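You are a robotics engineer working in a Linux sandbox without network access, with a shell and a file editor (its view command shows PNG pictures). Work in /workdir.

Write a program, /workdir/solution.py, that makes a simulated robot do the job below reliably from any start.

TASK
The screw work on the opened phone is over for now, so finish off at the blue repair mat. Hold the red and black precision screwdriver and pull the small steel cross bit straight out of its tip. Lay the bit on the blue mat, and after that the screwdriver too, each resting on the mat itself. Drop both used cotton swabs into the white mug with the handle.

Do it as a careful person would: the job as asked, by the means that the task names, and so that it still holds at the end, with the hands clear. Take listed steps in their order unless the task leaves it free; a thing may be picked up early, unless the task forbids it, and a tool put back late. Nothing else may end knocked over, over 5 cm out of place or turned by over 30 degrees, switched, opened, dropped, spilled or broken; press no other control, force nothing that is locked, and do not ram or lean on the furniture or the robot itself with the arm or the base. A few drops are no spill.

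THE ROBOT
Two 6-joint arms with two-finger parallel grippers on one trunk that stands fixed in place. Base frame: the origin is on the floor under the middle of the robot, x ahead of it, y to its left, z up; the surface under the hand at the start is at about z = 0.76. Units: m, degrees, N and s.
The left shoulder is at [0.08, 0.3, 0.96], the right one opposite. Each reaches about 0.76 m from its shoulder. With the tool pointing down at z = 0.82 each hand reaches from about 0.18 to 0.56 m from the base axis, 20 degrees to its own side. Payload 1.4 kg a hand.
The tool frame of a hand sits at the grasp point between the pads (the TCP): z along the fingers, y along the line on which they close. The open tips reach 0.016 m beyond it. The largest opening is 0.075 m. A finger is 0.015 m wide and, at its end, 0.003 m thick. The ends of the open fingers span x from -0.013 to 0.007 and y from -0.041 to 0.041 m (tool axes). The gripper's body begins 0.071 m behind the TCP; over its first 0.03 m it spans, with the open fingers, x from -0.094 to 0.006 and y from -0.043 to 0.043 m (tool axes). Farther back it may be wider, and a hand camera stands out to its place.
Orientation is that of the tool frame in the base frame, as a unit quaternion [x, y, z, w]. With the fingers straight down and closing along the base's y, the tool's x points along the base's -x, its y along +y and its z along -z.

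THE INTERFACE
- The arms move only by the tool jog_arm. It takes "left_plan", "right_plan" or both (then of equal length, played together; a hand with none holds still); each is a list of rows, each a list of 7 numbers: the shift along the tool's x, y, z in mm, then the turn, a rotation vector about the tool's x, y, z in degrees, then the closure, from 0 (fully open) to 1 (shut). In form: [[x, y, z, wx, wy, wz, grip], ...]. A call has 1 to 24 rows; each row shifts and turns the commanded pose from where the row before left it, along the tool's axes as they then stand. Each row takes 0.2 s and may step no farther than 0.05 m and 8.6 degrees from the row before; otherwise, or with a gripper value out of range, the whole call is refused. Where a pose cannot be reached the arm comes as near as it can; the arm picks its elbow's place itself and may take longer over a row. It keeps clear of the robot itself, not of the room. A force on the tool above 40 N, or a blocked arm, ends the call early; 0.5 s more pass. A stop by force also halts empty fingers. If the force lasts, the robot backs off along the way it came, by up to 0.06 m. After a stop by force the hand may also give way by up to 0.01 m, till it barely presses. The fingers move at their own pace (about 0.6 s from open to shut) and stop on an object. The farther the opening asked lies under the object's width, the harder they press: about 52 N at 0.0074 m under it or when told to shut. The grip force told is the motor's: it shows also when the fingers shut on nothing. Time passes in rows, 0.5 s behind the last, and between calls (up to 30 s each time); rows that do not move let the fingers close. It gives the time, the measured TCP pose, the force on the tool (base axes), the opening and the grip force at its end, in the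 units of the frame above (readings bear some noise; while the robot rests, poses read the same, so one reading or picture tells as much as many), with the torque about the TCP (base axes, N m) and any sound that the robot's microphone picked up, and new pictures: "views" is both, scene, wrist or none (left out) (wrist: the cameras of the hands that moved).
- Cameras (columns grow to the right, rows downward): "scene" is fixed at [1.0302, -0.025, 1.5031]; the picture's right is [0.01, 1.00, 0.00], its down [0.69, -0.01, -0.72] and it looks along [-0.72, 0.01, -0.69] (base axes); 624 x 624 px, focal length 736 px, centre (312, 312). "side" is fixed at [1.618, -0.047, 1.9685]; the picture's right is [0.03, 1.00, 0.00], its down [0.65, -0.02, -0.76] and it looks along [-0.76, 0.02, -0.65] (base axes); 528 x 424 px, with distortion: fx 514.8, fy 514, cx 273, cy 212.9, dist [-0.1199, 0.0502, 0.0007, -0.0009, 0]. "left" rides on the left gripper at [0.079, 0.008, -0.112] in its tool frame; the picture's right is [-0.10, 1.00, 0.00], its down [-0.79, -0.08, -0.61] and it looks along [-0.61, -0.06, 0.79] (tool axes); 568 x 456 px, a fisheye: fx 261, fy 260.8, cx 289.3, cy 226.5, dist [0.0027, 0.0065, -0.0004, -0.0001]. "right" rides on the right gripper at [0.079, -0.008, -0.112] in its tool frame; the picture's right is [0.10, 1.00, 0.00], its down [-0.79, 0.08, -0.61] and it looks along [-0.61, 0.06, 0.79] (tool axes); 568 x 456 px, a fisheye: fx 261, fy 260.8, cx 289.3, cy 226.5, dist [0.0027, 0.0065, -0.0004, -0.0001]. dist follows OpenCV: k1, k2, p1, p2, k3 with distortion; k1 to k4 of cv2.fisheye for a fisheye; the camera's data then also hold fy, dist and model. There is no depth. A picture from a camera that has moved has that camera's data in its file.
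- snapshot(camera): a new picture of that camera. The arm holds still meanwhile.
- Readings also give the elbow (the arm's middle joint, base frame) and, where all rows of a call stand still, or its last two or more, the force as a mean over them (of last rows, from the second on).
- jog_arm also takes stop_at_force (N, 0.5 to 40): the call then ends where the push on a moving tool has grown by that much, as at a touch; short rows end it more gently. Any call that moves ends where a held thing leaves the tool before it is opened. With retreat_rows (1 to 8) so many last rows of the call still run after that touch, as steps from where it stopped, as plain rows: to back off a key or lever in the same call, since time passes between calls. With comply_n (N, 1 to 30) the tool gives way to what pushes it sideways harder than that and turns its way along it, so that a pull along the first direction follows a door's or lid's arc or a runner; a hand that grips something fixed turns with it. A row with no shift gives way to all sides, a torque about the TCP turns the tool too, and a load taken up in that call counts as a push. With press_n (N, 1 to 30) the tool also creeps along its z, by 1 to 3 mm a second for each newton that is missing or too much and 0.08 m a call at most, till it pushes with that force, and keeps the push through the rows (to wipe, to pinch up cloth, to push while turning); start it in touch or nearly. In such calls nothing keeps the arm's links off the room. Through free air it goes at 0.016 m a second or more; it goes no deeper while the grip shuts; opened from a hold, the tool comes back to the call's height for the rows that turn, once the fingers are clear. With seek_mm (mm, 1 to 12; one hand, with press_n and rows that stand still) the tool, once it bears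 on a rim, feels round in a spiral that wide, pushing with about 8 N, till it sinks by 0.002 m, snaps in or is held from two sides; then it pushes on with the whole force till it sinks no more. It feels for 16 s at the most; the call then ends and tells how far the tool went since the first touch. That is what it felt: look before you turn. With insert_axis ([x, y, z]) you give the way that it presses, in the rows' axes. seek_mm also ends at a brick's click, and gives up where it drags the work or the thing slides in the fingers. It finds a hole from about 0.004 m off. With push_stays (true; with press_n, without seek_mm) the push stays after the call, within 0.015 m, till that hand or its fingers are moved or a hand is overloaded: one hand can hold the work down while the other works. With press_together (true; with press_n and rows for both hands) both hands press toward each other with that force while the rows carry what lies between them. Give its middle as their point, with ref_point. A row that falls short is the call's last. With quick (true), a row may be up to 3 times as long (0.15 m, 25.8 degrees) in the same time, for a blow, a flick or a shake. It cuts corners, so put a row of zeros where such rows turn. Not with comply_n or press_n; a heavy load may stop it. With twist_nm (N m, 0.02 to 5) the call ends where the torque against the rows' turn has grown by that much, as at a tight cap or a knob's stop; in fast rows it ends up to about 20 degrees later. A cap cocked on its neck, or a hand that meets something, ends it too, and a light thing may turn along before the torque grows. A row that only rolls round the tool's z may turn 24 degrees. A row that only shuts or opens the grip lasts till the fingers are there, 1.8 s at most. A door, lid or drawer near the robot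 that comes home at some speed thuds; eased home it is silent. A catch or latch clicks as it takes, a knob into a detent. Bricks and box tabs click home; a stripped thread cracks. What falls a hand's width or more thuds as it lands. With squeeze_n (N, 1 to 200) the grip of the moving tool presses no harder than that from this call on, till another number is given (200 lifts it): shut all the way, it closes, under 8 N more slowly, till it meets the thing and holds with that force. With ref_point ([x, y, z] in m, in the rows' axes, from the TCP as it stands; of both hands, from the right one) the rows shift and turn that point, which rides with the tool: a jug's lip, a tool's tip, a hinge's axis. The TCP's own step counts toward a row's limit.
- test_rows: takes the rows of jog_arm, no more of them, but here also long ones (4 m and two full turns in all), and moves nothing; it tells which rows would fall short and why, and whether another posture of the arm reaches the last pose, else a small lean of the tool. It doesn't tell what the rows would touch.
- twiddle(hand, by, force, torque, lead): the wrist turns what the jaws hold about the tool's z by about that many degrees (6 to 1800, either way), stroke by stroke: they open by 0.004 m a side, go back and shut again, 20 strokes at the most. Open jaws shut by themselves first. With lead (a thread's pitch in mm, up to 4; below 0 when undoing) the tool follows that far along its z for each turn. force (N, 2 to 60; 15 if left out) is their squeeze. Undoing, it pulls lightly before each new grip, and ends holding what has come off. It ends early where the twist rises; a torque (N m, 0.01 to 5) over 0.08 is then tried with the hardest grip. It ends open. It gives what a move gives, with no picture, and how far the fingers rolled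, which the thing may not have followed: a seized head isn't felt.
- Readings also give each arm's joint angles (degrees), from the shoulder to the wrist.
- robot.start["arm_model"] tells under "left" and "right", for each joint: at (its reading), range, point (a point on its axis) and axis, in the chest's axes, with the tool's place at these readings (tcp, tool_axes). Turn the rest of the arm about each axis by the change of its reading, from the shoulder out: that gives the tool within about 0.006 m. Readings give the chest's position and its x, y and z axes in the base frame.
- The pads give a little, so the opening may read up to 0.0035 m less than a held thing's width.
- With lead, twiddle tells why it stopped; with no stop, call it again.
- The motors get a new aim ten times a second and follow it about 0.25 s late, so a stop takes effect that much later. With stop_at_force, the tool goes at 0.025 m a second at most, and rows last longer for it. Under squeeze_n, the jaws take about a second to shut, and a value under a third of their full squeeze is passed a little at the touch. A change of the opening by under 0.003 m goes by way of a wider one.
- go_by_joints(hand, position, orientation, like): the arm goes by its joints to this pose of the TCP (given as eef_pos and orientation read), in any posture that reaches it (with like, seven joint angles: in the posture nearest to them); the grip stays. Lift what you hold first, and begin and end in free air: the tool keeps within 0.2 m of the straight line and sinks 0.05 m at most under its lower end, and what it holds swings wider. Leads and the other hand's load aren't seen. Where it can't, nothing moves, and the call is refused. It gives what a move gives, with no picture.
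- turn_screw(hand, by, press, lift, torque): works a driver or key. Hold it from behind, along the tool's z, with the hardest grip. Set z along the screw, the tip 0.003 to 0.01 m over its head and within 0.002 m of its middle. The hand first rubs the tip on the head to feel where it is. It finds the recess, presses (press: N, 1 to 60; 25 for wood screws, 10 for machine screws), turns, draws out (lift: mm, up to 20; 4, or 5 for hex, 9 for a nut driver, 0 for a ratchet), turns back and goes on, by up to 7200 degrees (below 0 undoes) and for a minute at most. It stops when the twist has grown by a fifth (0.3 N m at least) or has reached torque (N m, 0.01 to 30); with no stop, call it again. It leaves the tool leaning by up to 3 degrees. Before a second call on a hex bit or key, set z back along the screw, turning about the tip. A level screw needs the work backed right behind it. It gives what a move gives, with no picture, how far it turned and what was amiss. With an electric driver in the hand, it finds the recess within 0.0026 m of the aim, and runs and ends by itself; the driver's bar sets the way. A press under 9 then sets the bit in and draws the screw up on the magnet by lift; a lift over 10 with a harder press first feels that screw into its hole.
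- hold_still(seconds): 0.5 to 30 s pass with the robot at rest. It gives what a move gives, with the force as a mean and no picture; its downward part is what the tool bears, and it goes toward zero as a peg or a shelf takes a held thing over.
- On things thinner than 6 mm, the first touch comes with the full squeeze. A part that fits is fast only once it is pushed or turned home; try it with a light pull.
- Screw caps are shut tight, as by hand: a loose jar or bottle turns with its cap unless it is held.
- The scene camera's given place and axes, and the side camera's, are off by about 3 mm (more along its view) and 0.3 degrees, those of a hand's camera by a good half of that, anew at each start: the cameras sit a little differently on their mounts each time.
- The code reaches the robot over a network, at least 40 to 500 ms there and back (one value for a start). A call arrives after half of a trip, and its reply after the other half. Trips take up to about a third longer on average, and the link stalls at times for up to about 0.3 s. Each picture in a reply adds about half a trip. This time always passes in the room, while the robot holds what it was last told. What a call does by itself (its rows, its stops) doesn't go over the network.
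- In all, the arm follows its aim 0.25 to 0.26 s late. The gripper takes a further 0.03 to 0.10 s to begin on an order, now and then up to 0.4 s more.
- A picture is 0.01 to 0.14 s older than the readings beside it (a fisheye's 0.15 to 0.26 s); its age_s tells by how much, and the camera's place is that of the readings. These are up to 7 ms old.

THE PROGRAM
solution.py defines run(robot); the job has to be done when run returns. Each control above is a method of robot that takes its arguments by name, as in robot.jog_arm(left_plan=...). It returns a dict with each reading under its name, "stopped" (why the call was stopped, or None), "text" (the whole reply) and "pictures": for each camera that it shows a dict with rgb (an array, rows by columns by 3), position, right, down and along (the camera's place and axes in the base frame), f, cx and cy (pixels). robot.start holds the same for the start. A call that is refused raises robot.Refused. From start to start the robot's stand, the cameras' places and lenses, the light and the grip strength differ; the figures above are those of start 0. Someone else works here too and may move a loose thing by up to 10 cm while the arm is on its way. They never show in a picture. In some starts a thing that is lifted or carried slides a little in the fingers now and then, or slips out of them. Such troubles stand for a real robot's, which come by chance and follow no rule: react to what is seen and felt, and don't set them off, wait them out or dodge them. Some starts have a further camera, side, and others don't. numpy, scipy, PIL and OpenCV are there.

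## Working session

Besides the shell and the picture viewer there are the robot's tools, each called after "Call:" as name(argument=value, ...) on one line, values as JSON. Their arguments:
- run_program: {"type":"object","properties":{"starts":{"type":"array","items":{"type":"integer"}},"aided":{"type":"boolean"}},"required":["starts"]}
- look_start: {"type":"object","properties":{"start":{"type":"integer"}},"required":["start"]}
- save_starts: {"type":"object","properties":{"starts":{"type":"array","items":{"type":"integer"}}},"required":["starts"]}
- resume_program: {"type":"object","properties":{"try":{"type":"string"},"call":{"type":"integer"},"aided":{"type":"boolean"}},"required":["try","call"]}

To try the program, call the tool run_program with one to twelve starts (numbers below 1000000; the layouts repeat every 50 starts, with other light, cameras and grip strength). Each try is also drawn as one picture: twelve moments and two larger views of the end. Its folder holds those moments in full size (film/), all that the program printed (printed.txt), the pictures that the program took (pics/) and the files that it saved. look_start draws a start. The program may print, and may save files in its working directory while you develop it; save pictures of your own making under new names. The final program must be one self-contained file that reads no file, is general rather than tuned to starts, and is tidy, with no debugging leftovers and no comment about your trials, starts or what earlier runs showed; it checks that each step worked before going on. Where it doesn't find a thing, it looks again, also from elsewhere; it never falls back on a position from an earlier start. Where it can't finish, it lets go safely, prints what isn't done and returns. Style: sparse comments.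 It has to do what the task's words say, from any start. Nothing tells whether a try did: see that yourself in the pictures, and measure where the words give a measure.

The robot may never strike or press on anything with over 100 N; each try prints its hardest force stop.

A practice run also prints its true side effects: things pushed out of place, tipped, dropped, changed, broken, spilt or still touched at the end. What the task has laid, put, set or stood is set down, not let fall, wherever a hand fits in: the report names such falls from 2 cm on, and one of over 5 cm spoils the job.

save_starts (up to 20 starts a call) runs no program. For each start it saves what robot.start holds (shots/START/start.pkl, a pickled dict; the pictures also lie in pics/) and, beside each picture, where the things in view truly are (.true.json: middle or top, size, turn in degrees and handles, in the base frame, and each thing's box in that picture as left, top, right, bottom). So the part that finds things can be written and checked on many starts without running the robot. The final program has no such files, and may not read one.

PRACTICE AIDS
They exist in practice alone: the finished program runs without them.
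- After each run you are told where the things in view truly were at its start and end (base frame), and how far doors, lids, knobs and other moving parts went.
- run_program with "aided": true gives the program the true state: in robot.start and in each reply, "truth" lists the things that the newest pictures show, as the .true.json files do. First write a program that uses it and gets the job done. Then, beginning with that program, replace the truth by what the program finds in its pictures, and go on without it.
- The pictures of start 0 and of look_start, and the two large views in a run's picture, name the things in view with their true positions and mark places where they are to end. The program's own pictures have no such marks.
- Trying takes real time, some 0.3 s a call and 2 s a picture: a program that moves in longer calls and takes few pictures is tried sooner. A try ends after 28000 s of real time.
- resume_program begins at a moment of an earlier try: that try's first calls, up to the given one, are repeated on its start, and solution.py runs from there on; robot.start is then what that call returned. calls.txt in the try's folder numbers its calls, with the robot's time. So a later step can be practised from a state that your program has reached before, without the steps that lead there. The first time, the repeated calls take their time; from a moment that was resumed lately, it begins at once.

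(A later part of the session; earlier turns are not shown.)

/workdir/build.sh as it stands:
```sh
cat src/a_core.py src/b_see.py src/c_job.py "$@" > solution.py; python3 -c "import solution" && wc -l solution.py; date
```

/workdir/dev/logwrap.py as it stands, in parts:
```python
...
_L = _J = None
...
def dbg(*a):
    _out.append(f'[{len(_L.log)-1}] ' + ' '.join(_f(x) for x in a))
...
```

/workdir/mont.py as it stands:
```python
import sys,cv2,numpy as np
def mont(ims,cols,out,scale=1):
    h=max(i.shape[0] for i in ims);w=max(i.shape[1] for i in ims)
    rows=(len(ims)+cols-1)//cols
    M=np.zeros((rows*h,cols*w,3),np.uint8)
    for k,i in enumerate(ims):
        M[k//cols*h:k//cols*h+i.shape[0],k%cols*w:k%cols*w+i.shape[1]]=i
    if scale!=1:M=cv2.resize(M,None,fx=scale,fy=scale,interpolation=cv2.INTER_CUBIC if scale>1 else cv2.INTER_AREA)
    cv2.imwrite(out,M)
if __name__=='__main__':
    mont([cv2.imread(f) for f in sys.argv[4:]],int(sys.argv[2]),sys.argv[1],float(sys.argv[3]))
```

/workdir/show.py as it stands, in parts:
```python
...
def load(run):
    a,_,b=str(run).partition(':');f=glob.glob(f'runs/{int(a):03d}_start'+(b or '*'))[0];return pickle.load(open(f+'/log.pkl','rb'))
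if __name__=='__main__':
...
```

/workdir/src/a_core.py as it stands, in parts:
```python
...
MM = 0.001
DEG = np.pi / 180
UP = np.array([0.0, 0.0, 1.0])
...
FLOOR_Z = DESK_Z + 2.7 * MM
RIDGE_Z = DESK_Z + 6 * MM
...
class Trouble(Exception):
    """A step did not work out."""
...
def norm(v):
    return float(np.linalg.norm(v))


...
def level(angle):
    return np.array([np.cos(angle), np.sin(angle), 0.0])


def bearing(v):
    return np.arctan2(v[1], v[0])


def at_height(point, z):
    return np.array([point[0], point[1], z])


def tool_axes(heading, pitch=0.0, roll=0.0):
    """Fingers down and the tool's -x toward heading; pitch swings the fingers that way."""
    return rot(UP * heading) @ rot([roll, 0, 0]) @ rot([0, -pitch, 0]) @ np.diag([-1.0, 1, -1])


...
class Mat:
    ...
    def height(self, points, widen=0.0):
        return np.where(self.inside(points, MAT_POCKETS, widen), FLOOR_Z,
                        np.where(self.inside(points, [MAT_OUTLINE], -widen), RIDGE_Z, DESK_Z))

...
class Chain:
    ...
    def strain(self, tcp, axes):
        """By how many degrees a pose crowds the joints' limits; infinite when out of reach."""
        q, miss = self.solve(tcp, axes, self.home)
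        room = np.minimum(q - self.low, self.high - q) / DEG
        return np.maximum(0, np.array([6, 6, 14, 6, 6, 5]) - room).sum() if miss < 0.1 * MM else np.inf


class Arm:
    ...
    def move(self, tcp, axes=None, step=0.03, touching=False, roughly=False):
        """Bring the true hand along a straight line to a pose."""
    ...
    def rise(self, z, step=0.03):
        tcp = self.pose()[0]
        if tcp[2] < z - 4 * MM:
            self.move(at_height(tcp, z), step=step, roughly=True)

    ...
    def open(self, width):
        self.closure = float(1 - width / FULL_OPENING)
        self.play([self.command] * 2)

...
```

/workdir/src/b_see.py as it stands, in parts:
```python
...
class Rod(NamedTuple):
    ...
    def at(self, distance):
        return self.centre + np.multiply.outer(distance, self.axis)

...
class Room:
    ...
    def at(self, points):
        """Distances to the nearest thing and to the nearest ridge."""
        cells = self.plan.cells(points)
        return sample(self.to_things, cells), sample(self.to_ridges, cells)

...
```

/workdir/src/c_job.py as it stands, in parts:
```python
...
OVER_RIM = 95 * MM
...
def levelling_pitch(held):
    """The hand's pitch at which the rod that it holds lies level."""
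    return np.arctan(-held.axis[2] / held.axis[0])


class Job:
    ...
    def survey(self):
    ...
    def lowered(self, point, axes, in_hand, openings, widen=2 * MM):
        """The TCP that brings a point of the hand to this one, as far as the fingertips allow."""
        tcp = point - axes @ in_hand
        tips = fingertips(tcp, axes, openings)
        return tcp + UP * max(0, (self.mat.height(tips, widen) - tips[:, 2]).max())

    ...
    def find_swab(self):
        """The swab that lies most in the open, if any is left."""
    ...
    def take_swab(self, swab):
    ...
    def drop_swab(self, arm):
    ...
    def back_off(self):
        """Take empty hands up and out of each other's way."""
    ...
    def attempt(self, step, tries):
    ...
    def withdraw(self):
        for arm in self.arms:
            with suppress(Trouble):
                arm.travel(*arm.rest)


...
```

View /workdir/runs/029_start215/film.png

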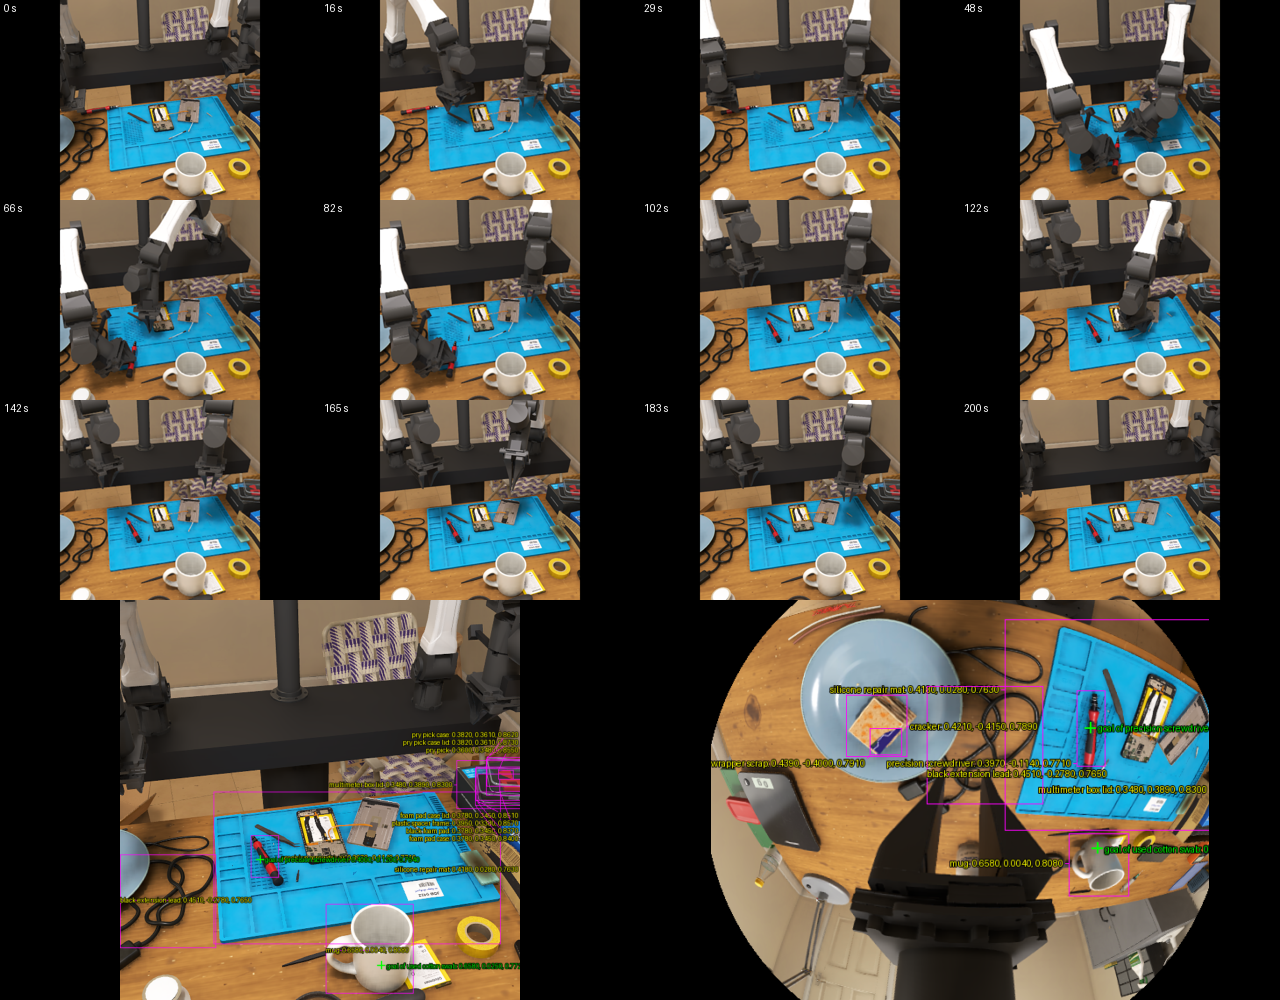

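```bash
cd /workdir && cat > dev/t_place.py <<'E'

def _run(robot):
    rng = np.random.default_rng(int(robot.start['pictures']['scene']['rgb'].sum()))
    job = Job(robot); job.fixed.pop('side', None); job.survey()
    home = at_height(job.mat.middle + [0.041, 0.009, 0], FLOOR_Z); axis = level(-69 * DEG)
    out = []; where = None
    for n in range(10):
        fails = 0; arm = None
        for _ in range(7):
            try:
                swab = job.find_swab()
                if swab is None: raise Trouble('unseen')
                arm = job.take_swab(swab)
                if norm(swab.centre - job.mat.middle - [0.014, 0.062, 0]) < 0.015:
                    job.drop_swab(arm); arm.rise(job.mug[2] + OVER_RIM); arm = None; out.append('B'); continue
                break
            except Trouble as t:
                fails += 1; out.append('<%s>' % str(t)[:18]); job.back_off()
                arm = next((a for a in job.arms if a.holding), None)
                if arm: break
        if arm is None: out.append('GAVEUP'); break
        if n == 9: break
        held = job.held[arm]
        while True:
            c = home + rng.uniform(0.03, 0.1) * level(rng.uniform(0, 6.28))
            pts = c + np.outer(np.linspace(-0.038, 0.038, 30), axis)
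            things, ridges = job.room.at(pts)
            if things.min() > 3 * MM and (ridges.min() > 2.5 * MM or rng.random() < 0.08): break
        for way in (1, -1):
            axes = tool_axes(bearing(way * axis), levelling_pitch(held))
            tcp = job.lowered(at_height(c, job.mat.height(pts).max() + 3 * MM), axes, held.centre, [0.01]) + 2 * MM * UP
            if arm.chain.strain(tcp, axes) < 99: break
        else:
            axes = tool_axes(bearing(axis), 20 * DEG); tcp = job.lowered(at_height(c, RIDGE_Z + 12 * MM), axes, held.centre, [0.01])
        with suppress(Trouble):
            arm.move(tcp + 0.02 * UP, axes, roughly=True); arm.move(tcp, axes, step=0.006, roughly=True, touching=True)
        arm.open(0.012); arm.rise(0.82, 0.01)
        out.append('[%d]%d,%d' % (len(_L.log), *((c - job.mat.middle)[:2] / MM))); dbg('PLACED', c)
        del job.swab_routes[1:]; job.tried_grips = []
    print(' '.join(out))
    job.attempt(job.drop_swabs, 6); job.withdraw()
E
sh build.sh dev/logwrap.py dev/t_place.py
```

```text
1526 solution.py
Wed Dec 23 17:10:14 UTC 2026
```

Call:
run_program(starts=[130,131,132,133,136], aided=true)

```text
start 130: the program ran to its end; ended at 715 s after 300 calls; force stops 0; side effects: none; picture: runs/030_start130/film.png
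truly, at the start (base frame, m): precision screwdriver middle [0.227, -0.216, 0.772], turned 10.0 degrees; silicone repair mat middle [0.368, 0.028, 0.763], turned -90.0 degrees; used cotton swab middle [0.409, 0.037, 0.765], turned -69.0 degrees; mug middle [0.608, 0.004, 0.808], turned -90.0 degrees; used cotton swab middle [0.37, 0.099, 0.765], turned 147.0 degrees; plastic spacer frame middle [0.345, 0.338, 0.857], turned -100.0 degrees; foam pad case lid middle [0.328, 0.345, 0.851], turned to -0.0 degrees (shut 0.0, open 170.0); pry pick case lid middle [0.332, 0.361, 0.873], turned to -0.0 degrees (shut 0.0, open 170.0); pry pick case middle [0.332, 0.361, 0.862], turned -109.0 degrees; black foam pad middle [0.328, 0.345, 0.837], turned -109.0 degrees; solder paste box middle [0.437, 0.351, 0.815], turned -81.0 degrees; foam pad case middle [0.328, 0.345, 0.84], turned -109.0 degrees; pry pick middle [0.362, 0.389, 0.855], turned -10.0 degrees; pry pick middle [0.31, 0.348, 0.855], turned -80.0 degrees; pry pick middle [0.315, 0.387, 0.855], turned 60.0 degrees; black extension lead middle [0.401, -0.278, 0.765]
truly, at the end (base frame, m): precision screwdriver middle [0.227, -0.216, 0.772], turned 10.0 degrees; silicone repair mat middle [0.368, 0.028, 0.763], turned -90.0 degrees; used cotton swab middle [0.616, 0.017, 0.797], turned -23.0 degrees; mug middle [0.608, 0.004, 0.808], turned -90.0 degrees; used cotton swab middle [0.618, 0.012, 0.8], turned 147.0 degrees; plastic spacer frame middle [0.345, 0.338, 0.857], turned -100.0 degrees; pry pick case lid middle [0.332, 0.361, 0.873], turned to -0.0 degrees (shut 0.0, open 170.0); foam pad case lid middle [0.328, 0.345, 0.851], turned to -0.0 degrees (shut 0.0, open 170.0); pry pick case middle [0.332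, 0.361, 0.862], turned -109.0 degrees; pry pick middle [0.362, 0.389, 0.855], turned -10.0 degrees; black foam pad middle [0.328, 0.345, 0.837], turned -109.0 degrees; foam pad case middle [0.328, 0.345, 0.84], turned -109.0 degrees; pry pick middle [0.31, 0.348, 0.855], turned -80.0 degrees; solder paste box middle [0.437, 0.351, 0.815], turned -81.0 degrees; pry pick middle [0.315, 0.387, 0.855], turned 60.0 degrees; multimeter box lid middle [0.298, 0.389, 0.83], turned to -0.0 degrees (shut 0.0, open 150.0)
truly, parts that move: foam pad case lid turns from 0 (shut) to 170 (open) degrees: -0 at the start, -0 to -0 on the way, -0 at the end; pry pick case lid turns from 0 (shut) to 170 (open) degrees: -0 at the start, -0 to -0 on the way, -0 at the end; tool case lid turns from 0 (shut) to 110 (open) degrees: -0 at the start, -0 to -0 on the way, -0 at the end; tweezer leaf turns from 3 (shut) to 0 (open) degrees: 3.2 at the start, 3.2 to 3.2 on the way, 3.2 at the end; screwdriver swivel cap turns from 0 (shut) to 360 (open) degrees: 0 at the start, 0 to 0 on the way, 0 at the end; new battery plug turns from 0 (shut) to 80 (open) degrees: 80 at the start, 80 to 80 on the way, 80 at the end; battery plug turns from 0 (shut) to 80 (open) degrees: -0 at the start, -0 to -0 on the way, -0 at the end; multimeter box lid turns from 0 (shut) to 150 (open) degrees: -0 at the start, -0 to -0 on the way, -0 at the end
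[30]48,44 [48]40,44 [69]36,-56 [87]22,99 [108]43,47 [126]40,-21 [144]66,-34 [162]94,-74 B [202]18,40
drop_swabs: a swab is not to be seen
drop_swabs: a swab is not to be seen
drop_swabs: a swab is not to be seen

start 131: the program ran to its end; ended at 447 s after 232 calls; force stops 0; side effects: none; picture: runs/030_start131/film.png
truly, at the start (base frame, m): precision screwdriver middle [0.227, -0.166, 0.772], turned 10.0 degrees; silicone repair mat middle [0.368, 0.078, 0.763], turned -90.0 degrees; used cotton swab middle [0.409, 0.087, 0.765], turned -69.0 degrees; mug middle [0.608, 0.054, 0.808], turned -90.0 degrees; used cotton swab middle [0.37, 0.149, 0.765], turned 147.0 degrees; wrapper scrap middle [0.389, -0.35, 0.791], turned -131.0 degrees; plastic spacer frame middle [0.345, 0.388, 0.857], turned -100.0 degrees; cracker middle [0.371, -0.365, 0.789], turned -133.0 degrees; cracker middle [0.37, -0.362, 0.784], turned -129.0 degrees; cracker middle [0.37, -0.36, 0.78], turned -131.0 degrees; foam pad case lid middle [0.328, 0.395, 0.851], turned to -0.0 degrees (shut 0.0, open 170.0); cracker middle [0.369, -0.357, 0.775], turned -134.0 degrees; cracker middle [0.369, -0.355, 0.771], turned -131.0 degrees; pry pick case lid middle [0.332, 0.411, 0.873], turned to -0.0 degrees (shut 0.0, open 170.0); black foam pad middle [0.328, 0.395, 0.837], turned -109.0 degrees; foam pad case middle [0.328, 0.395, 0.84], turned -109.0 degrees
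truly, at the end (base frame, m): precision screwdriver middle [0.227, -0.166, 0.772], turned 10.0 degrees; silicone repair mat middle [0.368, 0.078, 0.763], turned -90.0 degrees; used cotton swab middle [0.618, 0.063, 0.8], turned -29.0 degrees; mug middle [0.608, 0.054, 0.808], turned -90.0 degrees; plastic spacer frame middle [0.345, 0.388, 0.857], turned -100.0 degrees; pry pick case lid middle [0.332, 0.411, 0.873], turned to -0.0 degrees (shut 0.0, open 170.0); foam pad case lid middle [0.328, 0.395, 0.851], turned to -0.0 degrees (shut 0.0, open 170.0); pry pick case middle [0.332, 0.411, 0.862], turned -109.0 degrees; pry pick middle [0.31, 0.398, 0.855], turned -80.0 degrees; wrapper scrap middle [0.389, -0.35, 0.791], turned -131.0 degrees; black foam pad middle [0.328, 0.395, 0.837], turned -109.0 degrees; foam pad case middle [0.328, 0.395, 0.84], turned -109.0 degrees; pry pick middle [0.362, 0.439, 0.855], turned -10.0 degrees; cracker middle [0.371, -0.365, 0.789], turned -133.0 degrees; solder paste box middle [0.437, 0.401, 0.815], turned -81.0 degrees; cracker middle [0.37, -0.362, 0.784], turned -129.0 degrees
truly, parts that move: foam pad case lid turns from 0 (shut) to 170 (open) degrees: -0 at the start, -0 to -0 on the way, -0 at the end; pry pick case lid turns from 0 (shut) to 170 (open) degrees: -0 at the start, -0 to -0 on the way, -0 at the end; tweezer leaf turns from 3 (shut) to 0 (open) degrees: 3.2 at the start, 3.2 to 3.2 on the way, 3.2 at the end; battery plug turns from 0 (shut) to 80 (open) degrees: -0 at the start, -0 to -0 on the way, -0 at the end; screwdriver swivel cap turns from 0 (shut) to 360 (open) degrees: 0 at the start, 0 to 0 on the way, 0 at the end; new battery plug turns from 0 (shut) to 80 (open) degrees: 80 at the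 start, 80 to 80 on the way, 80 at the end
[32]40,49 [50]28,105 [67]43,-29 [85]10,8 [103]14,99 [121]95,-14 [139]36,-60 [156]42,-27 [174]28,69

start 132: the program ran to its end; ended at 478 s after 241 calls; force stops 0; side effects: none; picture: runs/030_start132/film.png
truly, at the start (base frame, m): precision screwdriver middle [0.277, -0.166, 0.772], turned 10.0 degrees; silicone repair mat middle [0.418, 0.078, 0.763], turned -90.0 degrees; used cotton swab middle [0.459, 0.087, 0.765], turned -69.0 degrees; mug middle [0.658, 0.054, 0.808], turned -90.0 degrees; used cotton swab middle [0.42, 0.149, 0.765], turned 147.0 degrees; pry pick middle [0.36, 0.398, 0.855], turned -80.0 degrees; wrapper scrap middle [0.439, -0.35, 0.791], turned -131.0 degrees; cracker middle [0.421, -0.365, 0.789], turned -133.0 degrees; cracker middle [0.42, -0.362, 0.784], turned -129.0 degrees; cracker middle [0.42, -0.36, 0.78], turned -131.0 degrees; foam pad case lid middle [0.378, 0.395, 0.851], turned to -0.0 degrees (shut 0.0, open 170.0); cracker middle [0.419, -0.357, 0.775], turned -134.0 degrees; plastic spacer frame middle [0.395, 0.388, 0.857], turned -100.0 degrees; cracker middle [0.419, -0.355, 0.771], turned -131.0 degrees; black foam pad middle [0.378, 0.395, 0.837], turned -109.0 degrees; foam pad case middle [0.378, 0.395, 0.84], turned -109.0 degrees
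truly, at the end (base frame, m): precision screwdriver middle [0.277, -0.166, 0.772], turned 10.0 degrees; silicone repair mat middle [0.418, 0.078, 0.763], turned -90.0 degrees; used cotton swab middle [0.434, -0.034, 0.765], turned -63.0 degrees; mug middle [0.658, 0.054, 0.808], turned -90.0 degrees; used cotton swab middle [0.42, 0.149, 0.765], turned 147.0 degrees; pry pick middle [0.36, 0.398, 0.855], turned -80.0 degrees; foam pad case lid middle [0.378, 0.395, 0.851], turned to -0.0 degrees (shut 0.0, open 170.0); plastic spacer frame middle [0.395, 0.388, 0.857], turned -100.0 degrees; pry pick case lid middle [0.382, 0.411, 0.873], turned to -0.0 degrees (shut 0.0, open 170.0); pry pick case middle [0.382, 0.411, 0.862], turned -109.0 degrees; black foam pad middle [0.378, 0.395, 0.837], turned -109.0 degrees; foam pad case middle [0.378, 0.395, 0.84], turned -109.0 degrees; wrapper scrap middle [0.439, -0.35, 0.791], turned -131.0 degrees; pry pick middle [0.365, 0.437, 0.855], turned 60.0 degrees; cracker middle [0.421, -0.365, 0.789], turned -133.0 degrees; cracker middle [0.42, -0.362, 0.784], turned -129.0 degrees
truly, parts that move: foam pad case lid turns from 0 (shut) to 170 (open) degrees: -0 at the start, -0 to -0 on the way, -0 at the end; pry pick case lid turns from 0 (shut) to 170 (open) degrees: -0 at the start, -0 to -0 on the way, -0 at the end; tweezer leaf turns from 3 (shut) to 0 (open) degrees: 3.2 at the start, 3.2 to 3.2 on the way, 3.2 at the end; multimeter box lid turns from 0 (shut) to 150 (open) degrees: -0 at the start, -0 to -0 on the way, -0 at the end
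[30]44,100 [48]24,-17 [65]8,15 [83]33,73 [102]36,-46 [121]42,-68 <it is no longer wh> <the left arm fell > <the left arm fell > <the left arm fell > <the left arm fell > <the left arm fell > <the left arm fell > GAVEUP
drop_swabs: the left arm fell short
drop_swabs: the left arm fell short
drop_swabs: the left arm fell short
drop_swabs: the left arm fell short
drop_swabs: the left arm fell short
drop_swabs: the left arm fell short

start 133: the program ran to its end; ended at 489 s after 258 calls; force stops 1, the hardest at 40 N; side effects: none; picture: runs/030_start133/film.png
truly, at the start (base frame, m): precision screwdriver middle [0.227, -0.216, 0.772], turned 10.0 degrees; silicone repair mat middle [0.368, 0.028, 0.763], turned -90.0 degrees; used cotton swab middle [0.409, 0.037, 0.765], turned -69.0 degrees; mug middle [0.608, 0.004, 0.808], turned -90.0 degrees; used cotton swab middle [0.37, 0.099, 0.765], turned 147.0 degrees; plastic spacer frame middle [0.345, 0.338, 0.857], turned -100.0 degrees; foam pad case lid middle [0.328, 0.345, 0.851], turned to -0.0 degrees (shut 0.0, open 170.0); pry pick case lid middle [0.332, 0.361, 0.873], turned to -0.0 degrees (shut 0.0, open 170.0); pry pick case middle [0.332, 0.361, 0.862], turned -109.0 degrees; solder paste box middle [0.437, 0.351, 0.815], turned -81.0 degrees; black foam pad middle [0.328, 0.345, 0.837], turned -109.0 degrees; pry pick middle [0.362, 0.389, 0.855], turned -10.0 degrees; foam pad case middle [0.328, 0.345, 0.84], turned -109.0 degrees; pry pick middle [0.31, 0.348, 0.855], turned -80.0 degrees; pry pick middle [0.315, 0.387, 0.855], turned 60.0 degrees; black extension lead middle [0.401, -0.278, 0.765]
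truly, at the end (base frame, m): precision screwdriver middle [0.227, -0.216, 0.772], turned 10.0 degrees; silicone repair mat middle [0.368, 0.028, 0.763], turned -90.0 degrees; used cotton swab middle [0.617, 0.014, 0.799], turned -28.0 degrees; mug middle [0.608, 0.004, 0.808], turned -90.0 degrees; used cotton swab middle [0.606, 0.019, 0.797], turned 154.0 degrees; plastic spacer frame middle [0.345, 0.338, 0.857], turned -100.0 degrees; pry pick case lid middle [0.332, 0.361, 0.873], turned to -0.0 degrees (shut 0.0, open 170.0); foam pad case lid middle [0.328, 0.345, 0.851], turned to -0.0 degrees (shut 0.0, open 170.0); pry pick case middle [0.332, 0.361, 0.862], turned -109.0 degrees; pry pick middle [0.362, 0.389, 0.855], turned -10.0 degrees; black foam pad middle [0.328, 0.345, 0.837], turned -109.0 degrees; foam pad case middle [0.328, 0.345, 0.84], turned -109.0 degrees; pry pick middle [0.31, 0.348, 0.855], turned -80.0 degrees; solder paste box middle [0.437, 0.351, 0.815], turned -81.0 degrees; pry pick middle [0.315, 0.387, 0.855], turned 60.0 degrees; tool case lid middle [0.455, 0.39, 0.801], turned to -0.0 degrees (shut 0.0, open 110.0)
truly, parts that move: foam pad case lid turns from 0 (shut) to 170 (open) degrees: -0 at the start, -0 to -0 on the way, -0 at the end; pry pick case lid turns from 0 (shut) to 170 (open) degrees: -0 at the start, -0 to -0 on the way, -0 at the end; tool case lid turns from 0 (shut) to 110 (open) degrees: -0 at the start, -0 to -0 on the way, -0 at the end; tweezer leaf turns from 3 (shut) to 0 (open) degrees: 3.2 at the start, 3.2 to 3.2 on the way, 3.2 at the end; battery plug turns from 0 (shut) to 80 (open) degrees: -0 at the start, -0 to -0 on the way, -0 at the end; screwdriver swivel cap turns from 0 (shut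) to 360 (open) degrees: -0 at the start, -0 to -0 on the way, -0 at the end; new battery plug turns from 0 (shut) to 80 (open) degrees: 80 at the start, 80 to 80 on the way, 80 at the end
[30]78,55 [48]28,-30 [65]31,-63 [91]68,23 [115]43,41 <stopped in row 2 (> [149]37,93 [166]39,-58 [184]42,-61 [202]43,-59

start 136: the program ran to its end; ended at 900 s after 439 calls; force stops 0; side effects: none; picture: runs/030_start136/film.png
truly, at the start (base frame, m): precision screwdriver middle [0.227, -0.216, 0.772], turned 10.0 degrees; silicone repair mat middle [0.368, 0.028, 0.763], turned -90.0 degrees; used cotton swab middle [0.409, 0.037, 0.765], turned -69.0 degrees; mug middle [0.608, 0.004, 0.808], turned -90.0 degrees; used cotton swab middle [0.37, 0.099, 0.765], turned 147.0 degrees; plastic spacer frame middle [0.345, 0.338, 0.857], turned -100.0 degrees; foam pad case lid middle [0.328, 0.345, 0.851], turned to -0.0 degrees (shut 0.0, open 170.0); pry pick case lid middle [0.332, 0.361, 0.873], turned to -0.0 degrees (shut 0.0, open 170.0); pry pick case middle [0.332, 0.361, 0.862], turned -109.0 degrees; solder paste box middle [0.437, 0.351, 0.815], turned -81.0 degrees; black foam pad middle [0.328, 0.345, 0.837], turned -109.0 degrees; foam pad case middle [0.328, 0.345, 0.84], turned -109.0 degrees; pry pick middle [0.362, 0.389, 0.855], turned -10.0 degrees; pry pick middle [0.31, 0.348, 0.855], turned -80.0 degrees; pry pick middle [0.315, 0.387, 0.855], turned 60.0 degrees; black extension lead middle [0.401, -0.278, 0.765]
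truly, at the end (base frame, m): precision screwdriver middle [0.227, -0.216, 0.772], turned 10.0 degrees; silicone repair mat middle [0.368, 0.028, 0.763], turned -90.0 degrees; used cotton swab middle [0.611, 0.015, 0.8], turned -29.0 degrees; mug middle [0.608, 0.004, 0.808], turned -90.0 degrees; used cotton swab middle [0.618, 0.013, 0.8], turned 145.0 degrees; pry pick case lid middle [0.332, 0.361, 0.873], turned to -0.0 degrees (shut 0.0, open 170.0); foam pad case lid middle [0.328, 0.345, 0.851], turned to -0.0 degrees (shut 0.0, open 170.0); pry pick case middle [0.332, 0.361, 0.862], turned -109.0 degrees; pry pick middle [0.362, 0.389, 0.855], turned -10.0 degrees; black foam pad middle [0.328, 0.345, 0.837], turned -109.0 degrees; foam pad case middle [0.328, 0.345, 0.84], turned -109.0 degrees; solder paste box middle [0.437, 0.351, 0.815], turned -81.0 degrees; multimeter box lid middle [0.298, 0.389, 0.83], turned to -0.0 degrees (shut 0.0, open 150.0); tool case lid middle [0.455, 0.39, 0.801], turned to -0.0 degrees (shut 0.0, open 110.0); black extension lead middle [0.401, -0.278, 0.765]; wrapper scrap middle [0.389, -0.4, 0.791], turned -131.0 degrees
truly, parts that move: foam pad case lid turns from 0 (shut) to 170 (open) degrees: -0 at the start, -0 to -0 on the way, -0 at the end; pry pick case lid turns from 0 (shut) to 170 (open) degrees: -0 at the start, -0 to -0 on the way, -0 at the end; multimeter box lid turns from 0 (shut) to 150 (open) degrees: -0 at the start, -0 to -0 on the way, -0 at the end; tweezer leaf turns from 3 (shut) to 0 (open) degrees: 3.2 at the start, 3.2 to 3.2 on the way, 3.2 at the end; screwdriver swivel cap turns from 0 (shut) to 360 (open) degrees: 0 at the start, 0 to 0 on the way, 0 at the end; new battery plug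 turns from 0 (shut) to 80 (open) degrees: 80 at the start, 80 to 80 on the way, 80 at the end; battery plug turns from 0 (shut) to 80 (open) degrees: -0 at the start, -0 to -0 on the way, -0 at the end; tool case lid turns from 0 (shut) to 110 (open) degrees: -0 at the start, -0 to -0 on the way, -0 at the end
[30]29,-74 B [70]49,100 [88]44,47 [108]103,-58 [127]25,49 [145]26,73 [162]30,-39 [180]40,56 [198]23,57 B <unseen> <unseen> <unseen> <unseen> <unseen> <unseen> GAVEUP
drop_swabs: a swab is not to be seen
drop_swabs: a swab is not to be seen
drop_swabs: a swab is not to be seen
```

```bash
cd /workdir && sed -n '/^\[119\]/,/^\[150\]/p' runs/030_start132/dbg.txt | cut -c1-190; echo ......; grep -B12 -A8 "stopped in row 2" runs/030_start133/dbg.txt | cut -c1-170; grep -c "no longer\|TRACK_THIN None" runs/030*/dbg.txt
```

```text
......
[116] move left (39.8 18.8 136.0) err (-6.1 8.3 -10.5) F9 q [ 36  31  86  49  80 -31] t 218
[117] move left (20.0 110.0 136.0) err (-5.6 6.4 -14.4) F5 q [ 26  17 108  38  89   0] t 221.1
[118] look left ok jump (-0.8 -1.6 0.0) 0.3 mount (0.0 -1.7 -1.8) 18
[118] FIND_SWAB Rod((41.6 29.1 5.0) h-70 s0 L49)
[119] move left (46.5 15.5 121.6) err (-7.1 7.7 -13.2) F10 q [ 39  45  67  65  90 -32] t 226
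[120] move left (46.5 15.5 69.2) err (-7.5 4.8 -13.6) F11 q [ 39  48  73  56  89 -31] t 228.1
[121] look left ok jump (-0.4 0.1 -1.2) 0.3 mount (0.0 -1.7 -1.8) 19
[121] TRACK_THIN Rod((38.8 34.5 5.0) h-69 s0 L92)
[122] move left (45.8 16.8 37.2) err (-7.1 2.6 -11.3) F10 q [ 39  51  75  51  89 -30] t 230.3
[123] look left ok jump (0.1 0.2 -0.8) 0.3 mount (0.0 -1.8 -1.8) 20
[123] TRACK_THIN Rod((38.5 34.4 5.0) h-70 s0 L75)
[124] move left (47.7 8.5 37.2) err (-6.7 4.7 -13.4) F2 q [ 40  52  73  51  89 -31] t 232.5
[125] NOTE stopped in row 2 (left hand): the force on the tool passed its limit at 40 N (the readings are from after the stop); the commanded pose is now the measured one
[125] FAIL move stopped in row 2 (left hand): the force on the tool passed its limit at 40 N (the readings
[127] move left (39.3 13.1 60.3) err (-0.9 0.2 -5.3) F4 q [ 40  50  71  57  89 -31] t 237.1
[128] move left (38.3 13.4 96.0) err (-0.9 0.8 -4.5) F7 q [ 40  48  65  65  89 -31] t 238.9
[129] move left (-20.0 135.0 96.0) err (-0.6 -0.9 -2.2) F5 q [ 27  13 119  33  92   1] t 242
[131] move right (-50.0 -210.0 186.0) err (0.6 -0.7 0.2) F1 q [ 25  -3 113  52  89   0] t 244.7
[132] move left (-20.6 134.1 136.0) err (0.7 -0.1 -1.5) F3 q [ 27  10 113  42  92   1] t 246.6
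[133] move left (20.0 110.0 136.0) err (0.2 -0.6 -3.9) F5 q [ 27  19 101  44  91   1] t 248.7
[134] look left ok jump (-0.9 -1.2 0.1) 0.3 mount (0.0 -1.8 -1.8) 20
[134] FIND_SWAB Rod((38.9 29.5 5.0) h-73 s0 L49)
runs/030_start130/dbg.txt:0
runs/030_start131/dbg.txt:0
runs/030_start132/dbg.txt:2
runs/030_start133/dbg.txt:0
runs/030_start136/dbg.txt:0
```

```bash
cd /workdir; awk -F'[][]' '$2>=121 && $2<=150' runs/030_start132/dbg.txt | cut -c1-190; echo ......; awk -F'[][]' '$2>=100 && $2<=116' runs/030_start133/dbg.txt | cut -c1-190; python3 - <<'E'
import sys;sys.path[:0]=['.']
from show import *
log,kept=load('30:133')
for i in range(100,118):
    t=log[i][2]['text'].split('\n')
    x=[l for l in t if not any(l.startswith(p) for p in('clock','left_','right_','chest','right joints','left joints'))]
    if x:print(i,log[i][0],log[i][2].get('stopped'),[l[:150] for l in x])
E
```

```text
[121] move right (-50.0 -210.0 186.0) err (-0.1 -0.3 0.4) F5 q [28 14 95 56 90 -2] t 237
[122] move left (50.9 -95.3 136.0) err (0.1 -0.4 2.6) F6 q [ 38  53  46  64  80 -31] t 239.3
[123] move left (20.0 110.0 136.0) err (1.5 -0.2 2.5) F3 q [16 24 93 47 87 -2] t 243
[124] look left ok jump (-0.4 -0.7 0.9) 0.1 mount (-1.7 0.9 -2.3) 14
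[124] FIND_SWAB Rod((42.2 -72.1 5.0) h-69 s0 L75)
[125] move left (44.0 -76.8 139.4) err (-0.6 -1.1 0.1) F6 q [ 38  52  46  67  84 -32] t 248.2
[126] move left (44.0 -76.8 69.6) err (1.8 -2.3 4.1) F7 q [ 38  60  46  64  84 -31] t 250.5
[127] look left ok jump (-0.3 0.7 -0.7) 0.3 mount (-1.5 1.0 -2.6) 15
[127] TRACK_THIN None
[127] FAIL take it is no longer where it was seen
[129] move left (44.9 -77.8 96.0) err (0.1 -0.9 -1.6) F7 q [ 38  58  47  65  84 -31] t 253.7
[130] move left (-20.0 135.0 96.0) err (0.8 -1.1 1.0) F2 q [ 14  18 112  35  87  -2] t 257.6
[132] move right (-50.0 -210.0 186.0) err (0.8 0.4 -0.4) F0 q [29 14 95 56 90 -2] t 260.3
[133] move left (-19.1 133.9 136.0) err (-0.1 -0.5 2.2) F3 q [ 14  15 106  44  87  -2] t 262.2
[134] move left (20.0 110.0 136.0) err (-0.7 -1.1 -0.7) F2 q [16 24 94 47 86 -2] t 264.2
[135] look left ok jump (0.4 -0.3 -0.3) 0.1 mount (-1.3 1.2 -3.2) 16
[135] FIND_SWAB Rod((16.4 -116.4 5.0) h-64 s0 L73)
[136] NOTE left hand out of reach, approached as far as the arm can: row 9 (row 9: the arm would meet the other arm; short by 0.012 m and 2.0 degrees)
[136] FAIL move the left arm fell short
[138] move left (-20.0 135.0 135.2) err (2.9 -1.9 -0.6) F6 q [ 14  16 106  44  86  -2] t 273.3
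[139] move left (-20.0 135.0 96.0) err (2.8 -1.0 -3.7) F2 q [ 14  19 111  35  87  -2] t 275.1
[141] move right (-50.0 -210.0 186.0) err (-0.1 -0.2 -0.2) F1 q [28 14 95 56 90 -2] t 277.8
[142] move left (20.0 110.0 136.0) err (2.6 -0.4 -4.3) F1 q [16 25 93 47 87 -2] t 280.1
[143] look left ok jump (-0.3 -0.2 0.2) 0.1 mount (-1.3 1.2 -3.2) 16
[143] FIND_SWAB Rod((15.9 -115.5 5.0) h-64 s0 L75)
[144] NOTE left hand out of reach, approached as far as the arm can: row 8 (row 8: the arm would meet the other arm; short by 0.005 m and 1.0 degrees)
[144] FAIL move the left arm fell short
[146] move left (-20.0 135.0 130.3) err (-0.3 -2.2 -1.7) F3 q [ 14  15 107  42  87  -2] t 289
[147] move left (-20.0 135.0 96.0) err (0.4 -1.1 -0.9) F5 q [ 14  18 112  35  86  -2] t 290.8
[149] move right (-50.0 -210.0 186.0) err (0.2 -0.6 0.2) F1 q [28 14 95 56 90 -2] t 293.5
[150] move left (-19.7 133.6 136.0) err (-1.7 -0.5 -2.5) F2 q [ 14  15 107  43  86  -2] t 295.4
......
[100] move left (77.1 2.9 40.9) err (-7.1 4.0 -13.0) F4 q [ 37  54  69  50  86 -36] t 190.9
[101] move left (77.1 2.9 25.9) err (-7.5 2.7 -2.0) F2 q [ 38  54  69  50  86 -36] t 192.7
[107] settle left (-4.9 6.5 -1.5) -> (-4.1 9.9 -2.8) 6
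[108] move left (77.1 2.9 16.9) err (-8.2 -6.6 6.1) F9 q [ 38  54  69  49  85 -36] t 203
[109] SHUT left 0.0034 21.4
[109] TAKE Rod((62.5 26.5 7.2) h-59 s0 L75) held Rod((32.9 -0.0 10.9) h180 s10 L75)
[110] move left (74.6 -1.8 53.4) err (-5.7 3.4 -9.8) F10 q [ 37  49  74  46  84 -36] t 206.9
[110] TAKE_SWAB left
[111] move left (54.0 13.3 44.7) err (-6.7 2.3 -11.5) F10 q [ 37  45  85  40  84 -31] t 208.6
[112] move left (54.0 13.3 24.7) err (-6.5 2.4 -2.5) F5 q [ 37  46  85  38  84 -31] t 210.5
[114] move left (45.0 15.0 60.0) err (-5.1 3.6 -9.5) F6 q [ 37  40  88  39  82 -31] t 214.3
[114] PLACED (43.1 41.9 2.7)
[115] move right (-50.0 -210.0 186.0) err (-0.1 -0.4 -1.3) F1 q [ 25  -3 113  52  89   0] t 215.9
[116] move left (39.8 18.8 136.0) err (-6.1 8.3 -10.5) F9 q [ 36  31  86  49  80 -31] t 218
```

```bash
cd /workdir && awk -F'[][]' '$2>=78 && $2<=99' runs/030_start133/dbg.txt | cut -c1-190; python3 - <<'E'
import sys;sys.path[:0]=['.']
from show import *
import re,collections
C=collections.Counter()
for d in sorted(glob.glob('runs/02[2-9]*')+glob.glob('runs/03*')):
    log,kept=pickle.load(open(d+'/log.pkl','rb'))
    for i,(n,k,r) in enumerate(log):
        if n!='jog_arm':continue
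        for l in r['text'].split('\n'):
            if not any(l.startswith(p) for p in('clock','left_','right_','chest','right joints','left joints')):
                C[re.sub(r'[\d.]+','N',l)[:260]]+=1
                if '133' in d: print(i,l)
for k,v in C.most_common(20):print(v,k)
E
```

```text
[83] settle left (-1.7 2.2 0.1) -> (-4.9 2.8 3.5) 6
[84] move left (30.7 -65.7 14.0) err (-1.5 0.7 8.2) F5 q [ 46  51  75  38  85 -23] t 159.8
[85] SHUT left 0.0036 22.4
[85] TAKE Rod((41.2 -93.7 5.0) h-70 s0 L75) held Rod((-25.3 0.0 24.8) h-180 s16 L75)
[86] move left (28.7 -65.2 52.1) err (-3.4 2.7 -1.0) F5 q [ 45  44  81  35  83 -23] t 164.1
[86] TAKE_SWAB left
[87] move left (57.9 52.2 48.1) err (-5.7 4.5 -10.2) F2 q [ 31  37  98  30  79 -37] t 166.3
[88] move left (57.9 52.2 28.1) err (-5.1 1.7 -4.6) F6 q [ 31  39  98  28  79 -37] t 168.4
[90] move left (50.7 51.7 60.0) err (-3.6 3.0 -9.4) F5 q [ 30  34 101  29  76 -37] t 172
[90] PLACED (69.0 23.3 2.7)
[91] move right (-50.0 -210.0 186.0) err (0.1 -0.5 1.1) F3 q [ 25  -3 113  52  89   0] t 173.7
[92] move left (46.9 54.8 136.0) err (-4.8 7.7 -10.9) F3 q [ 28  24  98  39  74 -37] t 175.8
[93] move left (20.0 110.0 136.0) err (-7.1 8.3 -14.6) F1 q [ 25  16 108  38  88  -1] t 178.8
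[94] look left ok jump (-0.3 -1.6 -0.3) 0.3 mount (0.0 -1.7 -1.8) 15
[94] FIND_SWAB Rod((64.7 22.6 7.2) h-61 s0 L77)
[95] move left (67.1 18.2 121.1) err (-5.9 8.0 -10.6) F11 q [ 36  49  60  68  89 -25] t 183.8
[96] move left (67.1 18.2 72.5) err (-6.1 5.7 -12.6) F6 q [ 37  53  64  60  89 -24] t 185.7
[97] look left ok jump (-0.4 -0.6 -0.4) 0.2 mount (-0.0 -1.7 -1.8) 16
[97] TRACK_THIN Rod((64.8 22.7 7.2) h-60 s0 L75)
[98] move left (78.6 -1.8 39.0) err (-6.0 3.8 -11.1) F4 q [ 36  49  78  39  84 -24] t 188.1
[99] look left ok jump (0.2 0.2 0.1) 0.2 mount (-0.0 -1.8 -1.7) 17
[99] TRACK_THIN Rod((62.5 26.5 7.2) h-59 s0 L75)
125 stops so far: 1, the hardest at 40 N
125 stopped in row 2 (left hand): the force on the tool passed its limit at 40 N (the readings are from after the stop); the commanded pose is now the measured one
126 stops so far: 1, the hardest at 40 N
127 stops so far: 1, the hardest at 40 N
128 stops so far: 1, the hardest at 40 N
129 stops so far: 1, the hardest at 40 N
130 stops so far: 1, the hardest at 40 N
131 stops so far: 1, the hardest at 40 N
132 stops so far: 1, the hardest at 40 N
133 stops so far: 1, the hardest at 40 N
135 stops so far: 1, the hardest at 40 N
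136 stops so far: 1, the hardest at 40 N
138 stops so far: 1, the hardest at 40 N
140 stops so far: 1, the hardest at 40 N
141 stops so far: 1, the hardest at 40 N
142 stops so far: 1, the hardest at 40 N
143 stops so far: 1, the hardest at 40 N
144 stops so far: 1, the hardest at 40 N
145 stops so far: 1, the hardest at 40 N
146 stops so far: 1, the hardest at 40 N
147 stops so far: 1, the hardest at 40 N
148 stops so far: 1, the hardest at 40 N
149 stops so far: 1, the hardest at 40 N
150 stops so far: 1, the hardest at 40 N
151 stops so far: 1, the hardest at 40 N
153 stops so far: 1, the hardest at 40 N
154 stops so far: 1, the hardest at 40 N
156 stops so far: 1, the hardest at 40 N
158 stops so far: 1, the hardest at 40 N
159 stops so far: 1, the hardest at 40 N
160 stops so far: 1, the hardest at 40 N
161 stops so far: 1, the hardest at 40 N
162 stops so far: 1, the hardest at 40 N
163 stops so far: 1, the hardest at 40 N
164 stops so far: 1, the hardest at 40 N
165 stops so far: 1, the hardest at 40 N
166 stops so far: 1, the hardest at 40 N
167 stops so far: 1, the hardest at 40 N
168 stops so far: 1, the hardest at 40 N
170 stops so far: 1, the hardest at 40 N
171 stops so far: 1, the hardest at 40 N
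173 stops so far: 1, the hardest at 40 N
175 stops so far: 1, the hardest at 40 N
176 stops so far: 1, the hardest at 40 N
177 stops so far: 1, the hardest at 40 N
178 stops so far: 1, the hardest at 40 N
179 stops so far: 1, the hardest at 40 N
180 stops so far: 1, the hardest at 40 N
181 stops so far: 1, the hardest at 40 N
182 stops so far: 1, the hardest at 40 N
183 stops so far: 1, the hardest at 40 N
184 stops so far: 1, the hardest at 40 N
185 stops so far: 1, the hardest at 40 N
186 stops so far: 1, the hardest at 40 N
188 stops so far: 1, the hardest at 40 N
189 stops so far: 1, the hardest at 40 N
191 stops so far: 1, the hardest at 40 N
193 stops so far: 1, the hardest at 40 N
194 stops so far: 1, the hardest at 40 N
195 stops so far: 1, the hardest at 40 N
196 stops so far: 1, the hardest at 40 N
197 stops so far: 1, the hardest at 40 N
198 stops so far: 1, the hardest at 40 N
199 stops so far: 1, the hardest at 40 N
200 stops so far: 1, the hardest at 40 N
201 stops so far: 1, the hardest at 40 N
202 stops so far: 1, the hardest at 40 N
203 stops so far: 1, the hardest at 40 N
204 stops so far: 1, the hardest at 40 N
206 stops so far: 1, the hardest at 40 N
207 stops so far: 1, the hardest at 40 N
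209 stops so far: 1, the hardest at 40 N
211 stops so far: 1, the hardest at 40 N
212 stops so far: 1, the hardest at 40 N
213 stops so far: 1, the hardest at 40 N
214 stops so far: 1, the hardest at 40 N
215 stops so far: 1, the hardest at 40 N
216 stops so far: 1, the hardest at 40 N
219 stops so far: 1, the hardest at 40 N
220 stops so far: 1, the hardest at 40 N
223 heard: thud
223 stops so far: 1, the hardest at 40 N
224 stops so far: 1, the hardest at 40 N
225 stops so far: 1, the hardest at 40 N
226 stops so far: 1, the hardest at 40 N
227 stops so far: 1, the hardest at 40 N
229 stops so far: 1, the hardest at 40 N
230 stops so far: 1, the hardest at 40 N
232 stops so far: 1, the hardest at 40 N
234 stops so far: 1, the hardest at 40 N
235 stops so far: 1, the hardest at 40 N
236 stops so far: 1, the hardest at 40 N
237 stops so far: 1, the hardest at 40 N
238 stops so far: 1, the hardest at 40 N
241 stops so far: 1, the hardest at 40 N
242 stops so far: 1, the hardest at 40 N
245 stops so far: 1, the hardest at 40 N
246 stops so far: 1, the hardest at 40 N
247 stops so far: 1, the hardest at 40 N
248 stops so far: 1, the hardest at 40 N
249 stops so far: 1, the hardest at 40 N
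252 stops so far: 1, the hardest at 40 N
253 stops so far: 1, the hardest at 40 N
256 stops so far: 1, the hardest at 40 N
257 stops so far: 1, the hardest at 40 N
258 stops so far: 1, the hardest at 40 N
104 stops so far: N, the hardest at N N
50 heard: thud
40 heard: pop
13 left hand out of reach, approached as far as the arm can: row N (row N: the arm would meet the other arm; short by N m and N degrees)
4 stopped in row N (right hand): the held thing left the tool; the commanded pose is now the measured one
1 stopped in row N (left hand): the held thing left the tool; the commanded pose is now the measured one
1 stopped in row N (left hand): the force on the tool passed its limit at N N (the readings are from after the stop); the commanded pose is now the measured one
```

```bash
cd /workdir && awk -F'[][]' '$2>=65 && $2<=83' runs/030_start133/dbg.txt | cut -c1-130; python3 - <<'E'
import sys;sys.path[:0]=['.']
from show import *
log,kept=load('30:133')
for i in range(70,88):
    r=log[i][2]
    if 'clock' in r: print(i,r['left_eef_pos'],r['left_contact_force'],r['right_eef_pos'],r['right_contact_force'])
E
python3 show.py 30:133 72,74,76 3 0.7
```

```text
[65] move right (-50.0 -210.0 186.0) err (-0.1 -0.6 -1.1) F5 q [ 25  -3 113  53  89   0] t 126.7
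[66] move left (39.5 -84.9 136.0) err (0.6 0.2 -0.6) F2 q [ 46  45  61  54  83 -22] t 128.8
[67] move left (20.0 110.0 136.0) err (-0.3 -0.1 1.4) F1 q [ 27  18 101  44  92   1] t 132.3
[68] look left ok jump (-0.6 -0.8 0.6) 0.2 mount (-0.1 -1.8 -1.7) 11
[68] FIND_SWAB Rod((30.7 -68.2 5.0) h-69 s0 L73)
[69] move left (40.0 -92.4 138.0) err (-0.4 -0.8 0.9) F2 q [ 47  47  57  57  83 -22] t 137.9
[70] move left (40.0 -92.4 70.2) err (0.7 -0.6 2.1) F3 q [ 47  49  68  43  84 -21] t 140.2
[71] look left ok jump (0.8 1.7 -0.8) 0.3 mount (-0.0 -1.8 -1.7) 12
[71] TRACK_THIN Rod((30.3 -66.3 5.0) h-69 s0 L77)
[72] move left (39.5 -90.4 38.2) err (-1.3 -0.7 2.0) F4 q [ 47  51  71  38  83 -22] t 142.7
[73] look left ok jump (0.6 0.6 -0.1) 0.2 mount (-0.0 -1.8 -1.7) 13
[73] TRACK_THIN Rod((41.3 -94.2 5.0) h-70 s0 L77)
[74] move left (43.1 -98.8 38.0) err (-2.8 3.2 2.6) F8 q [ 48  56  61  47  85 -21] t 145.2
[75] look left ok jump (-1.5 -0.3 -0.2) 0.2 mount (-0.0 -1.8 -1.7) 14
[75] TRACK_THIN Rod((41.2 -93.7 5.0) h-70 s0 L75)
[76] move left (30.7 -65.7 38.0) err (-4.2 5.4 -2.5) F5 q [ 46  49  76  40  85 -23] t 147.8
[77] move left (30.7 -65.7 23.0) err (-2.6 0.8 -0.4) F5 q [ 46  51  76  37  85 -23] t 149.8
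[83] settle left (-1.7 2.2 0.1) -> (-4.9 2.8 3.5) 6
70 [0.4085, -0.0723, 0.8351] [2.4, -1.8, 0.3] [0.3179, -0.1765, 0.9507] [2.3, 1.6, 0.4]
72 [0.4055, -0.0723, 0.8034] [3.3, -1.6, -0.6] [0.3178, -0.1765, 0.9507] [0.7, 0.8, 0.1]
74 [0.4066, -0.077, 0.8041] [4.8, -5.7, 1.3] [0.3178, -0.1765, 0.9507] [0.9, 0.1, 0.6]
76 [0.395, -0.0409, 0.7977] [-2.8, 3.5, 0.7] [0.3178, -0.1766, 0.9507] [1.8, 1.1, 0.3]
77 [0.3966, -0.0457, 0.7848] [2.5, -3.8, 1.0] [0.3178, -0.1766, 0.9507] [1.9, 0.7, 0.8]
78 [0.3968, -0.0443, 0.7845] [-1.2, 0.1, 1.7] [0.3177, -0.1766, 0.9507] [1.7, 0.7, 1.1]
79 [0.3967, -0.0439, 0.7849] [2.8, -3.4, 2.4] [0.3177, -0.1766, 0.9507] [0.9, 0.4, -0.3]
80 [0.3963, -0.043, 0.7849] [2.8, -3.3, 1.2] [0.3177, -0.1766, 0.9507] [1.9, 0.4, 0.2]
81 [0.396, -0.0425, 0.7847] [2.7, -2.6, 1.2] [0.3177, -0.1766, 0.9507] [1.3, 1.1, -0.3]
82 [0.396, -0.0419, 0.7846] [1.9, -1.5, 1.9] [0.3177, -0.1766, 0.9507] [1.9, 0.6, -0.3]
83 [0.3952, -0.0417, 0.7845] [5.1, -3.7, 0.3] [0.3177, -0.1766, 0.9507] [2.0, 0.6, 0.4]
84 [0.3977, -0.0458, 0.7844] [1.4, -2.6, 4.0] [0.3177, -0.1766, 0.9507] [1.9, 1.0, -0.1]
85 [0.3972, -0.0461, 0.7843] [-0.4, -1.0, 3.1] [0.3177, -0.1766, 0.9507] [1.3, 0.9, 1.1]
86 [0.3939, -0.0432, 0.8134] [3.1, -3.1, 1.5] [0.3176, -0.1766, 0.9507] [1.3, -0.1, -0.6]
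87 [0.4223, 0.0785, 0.7978] [-1.4, 0.7, -0.3] [0.3176, -0.1766, 0.9507] [1.3, 0.0, 0.7]Traceback (most recent call last):
  File "/workdir/show.py", line 14, in <module>
    mont(ims,int(sys.argv[3]),'tmp/a.png',float(sys.argv[4]))
    ~~~~^^^^^^^^^^^^^^^^^^^^^^^^^^^^^^^^^^^^^^^^^^^^^^^^^^^^^
  File "/workdir/mont.py", line 3, in mont
    h=max(i.shape[0] for i in ims);w=max(i.shape[1] for i in ims)
ValueError: max() iterable argument is empty
```

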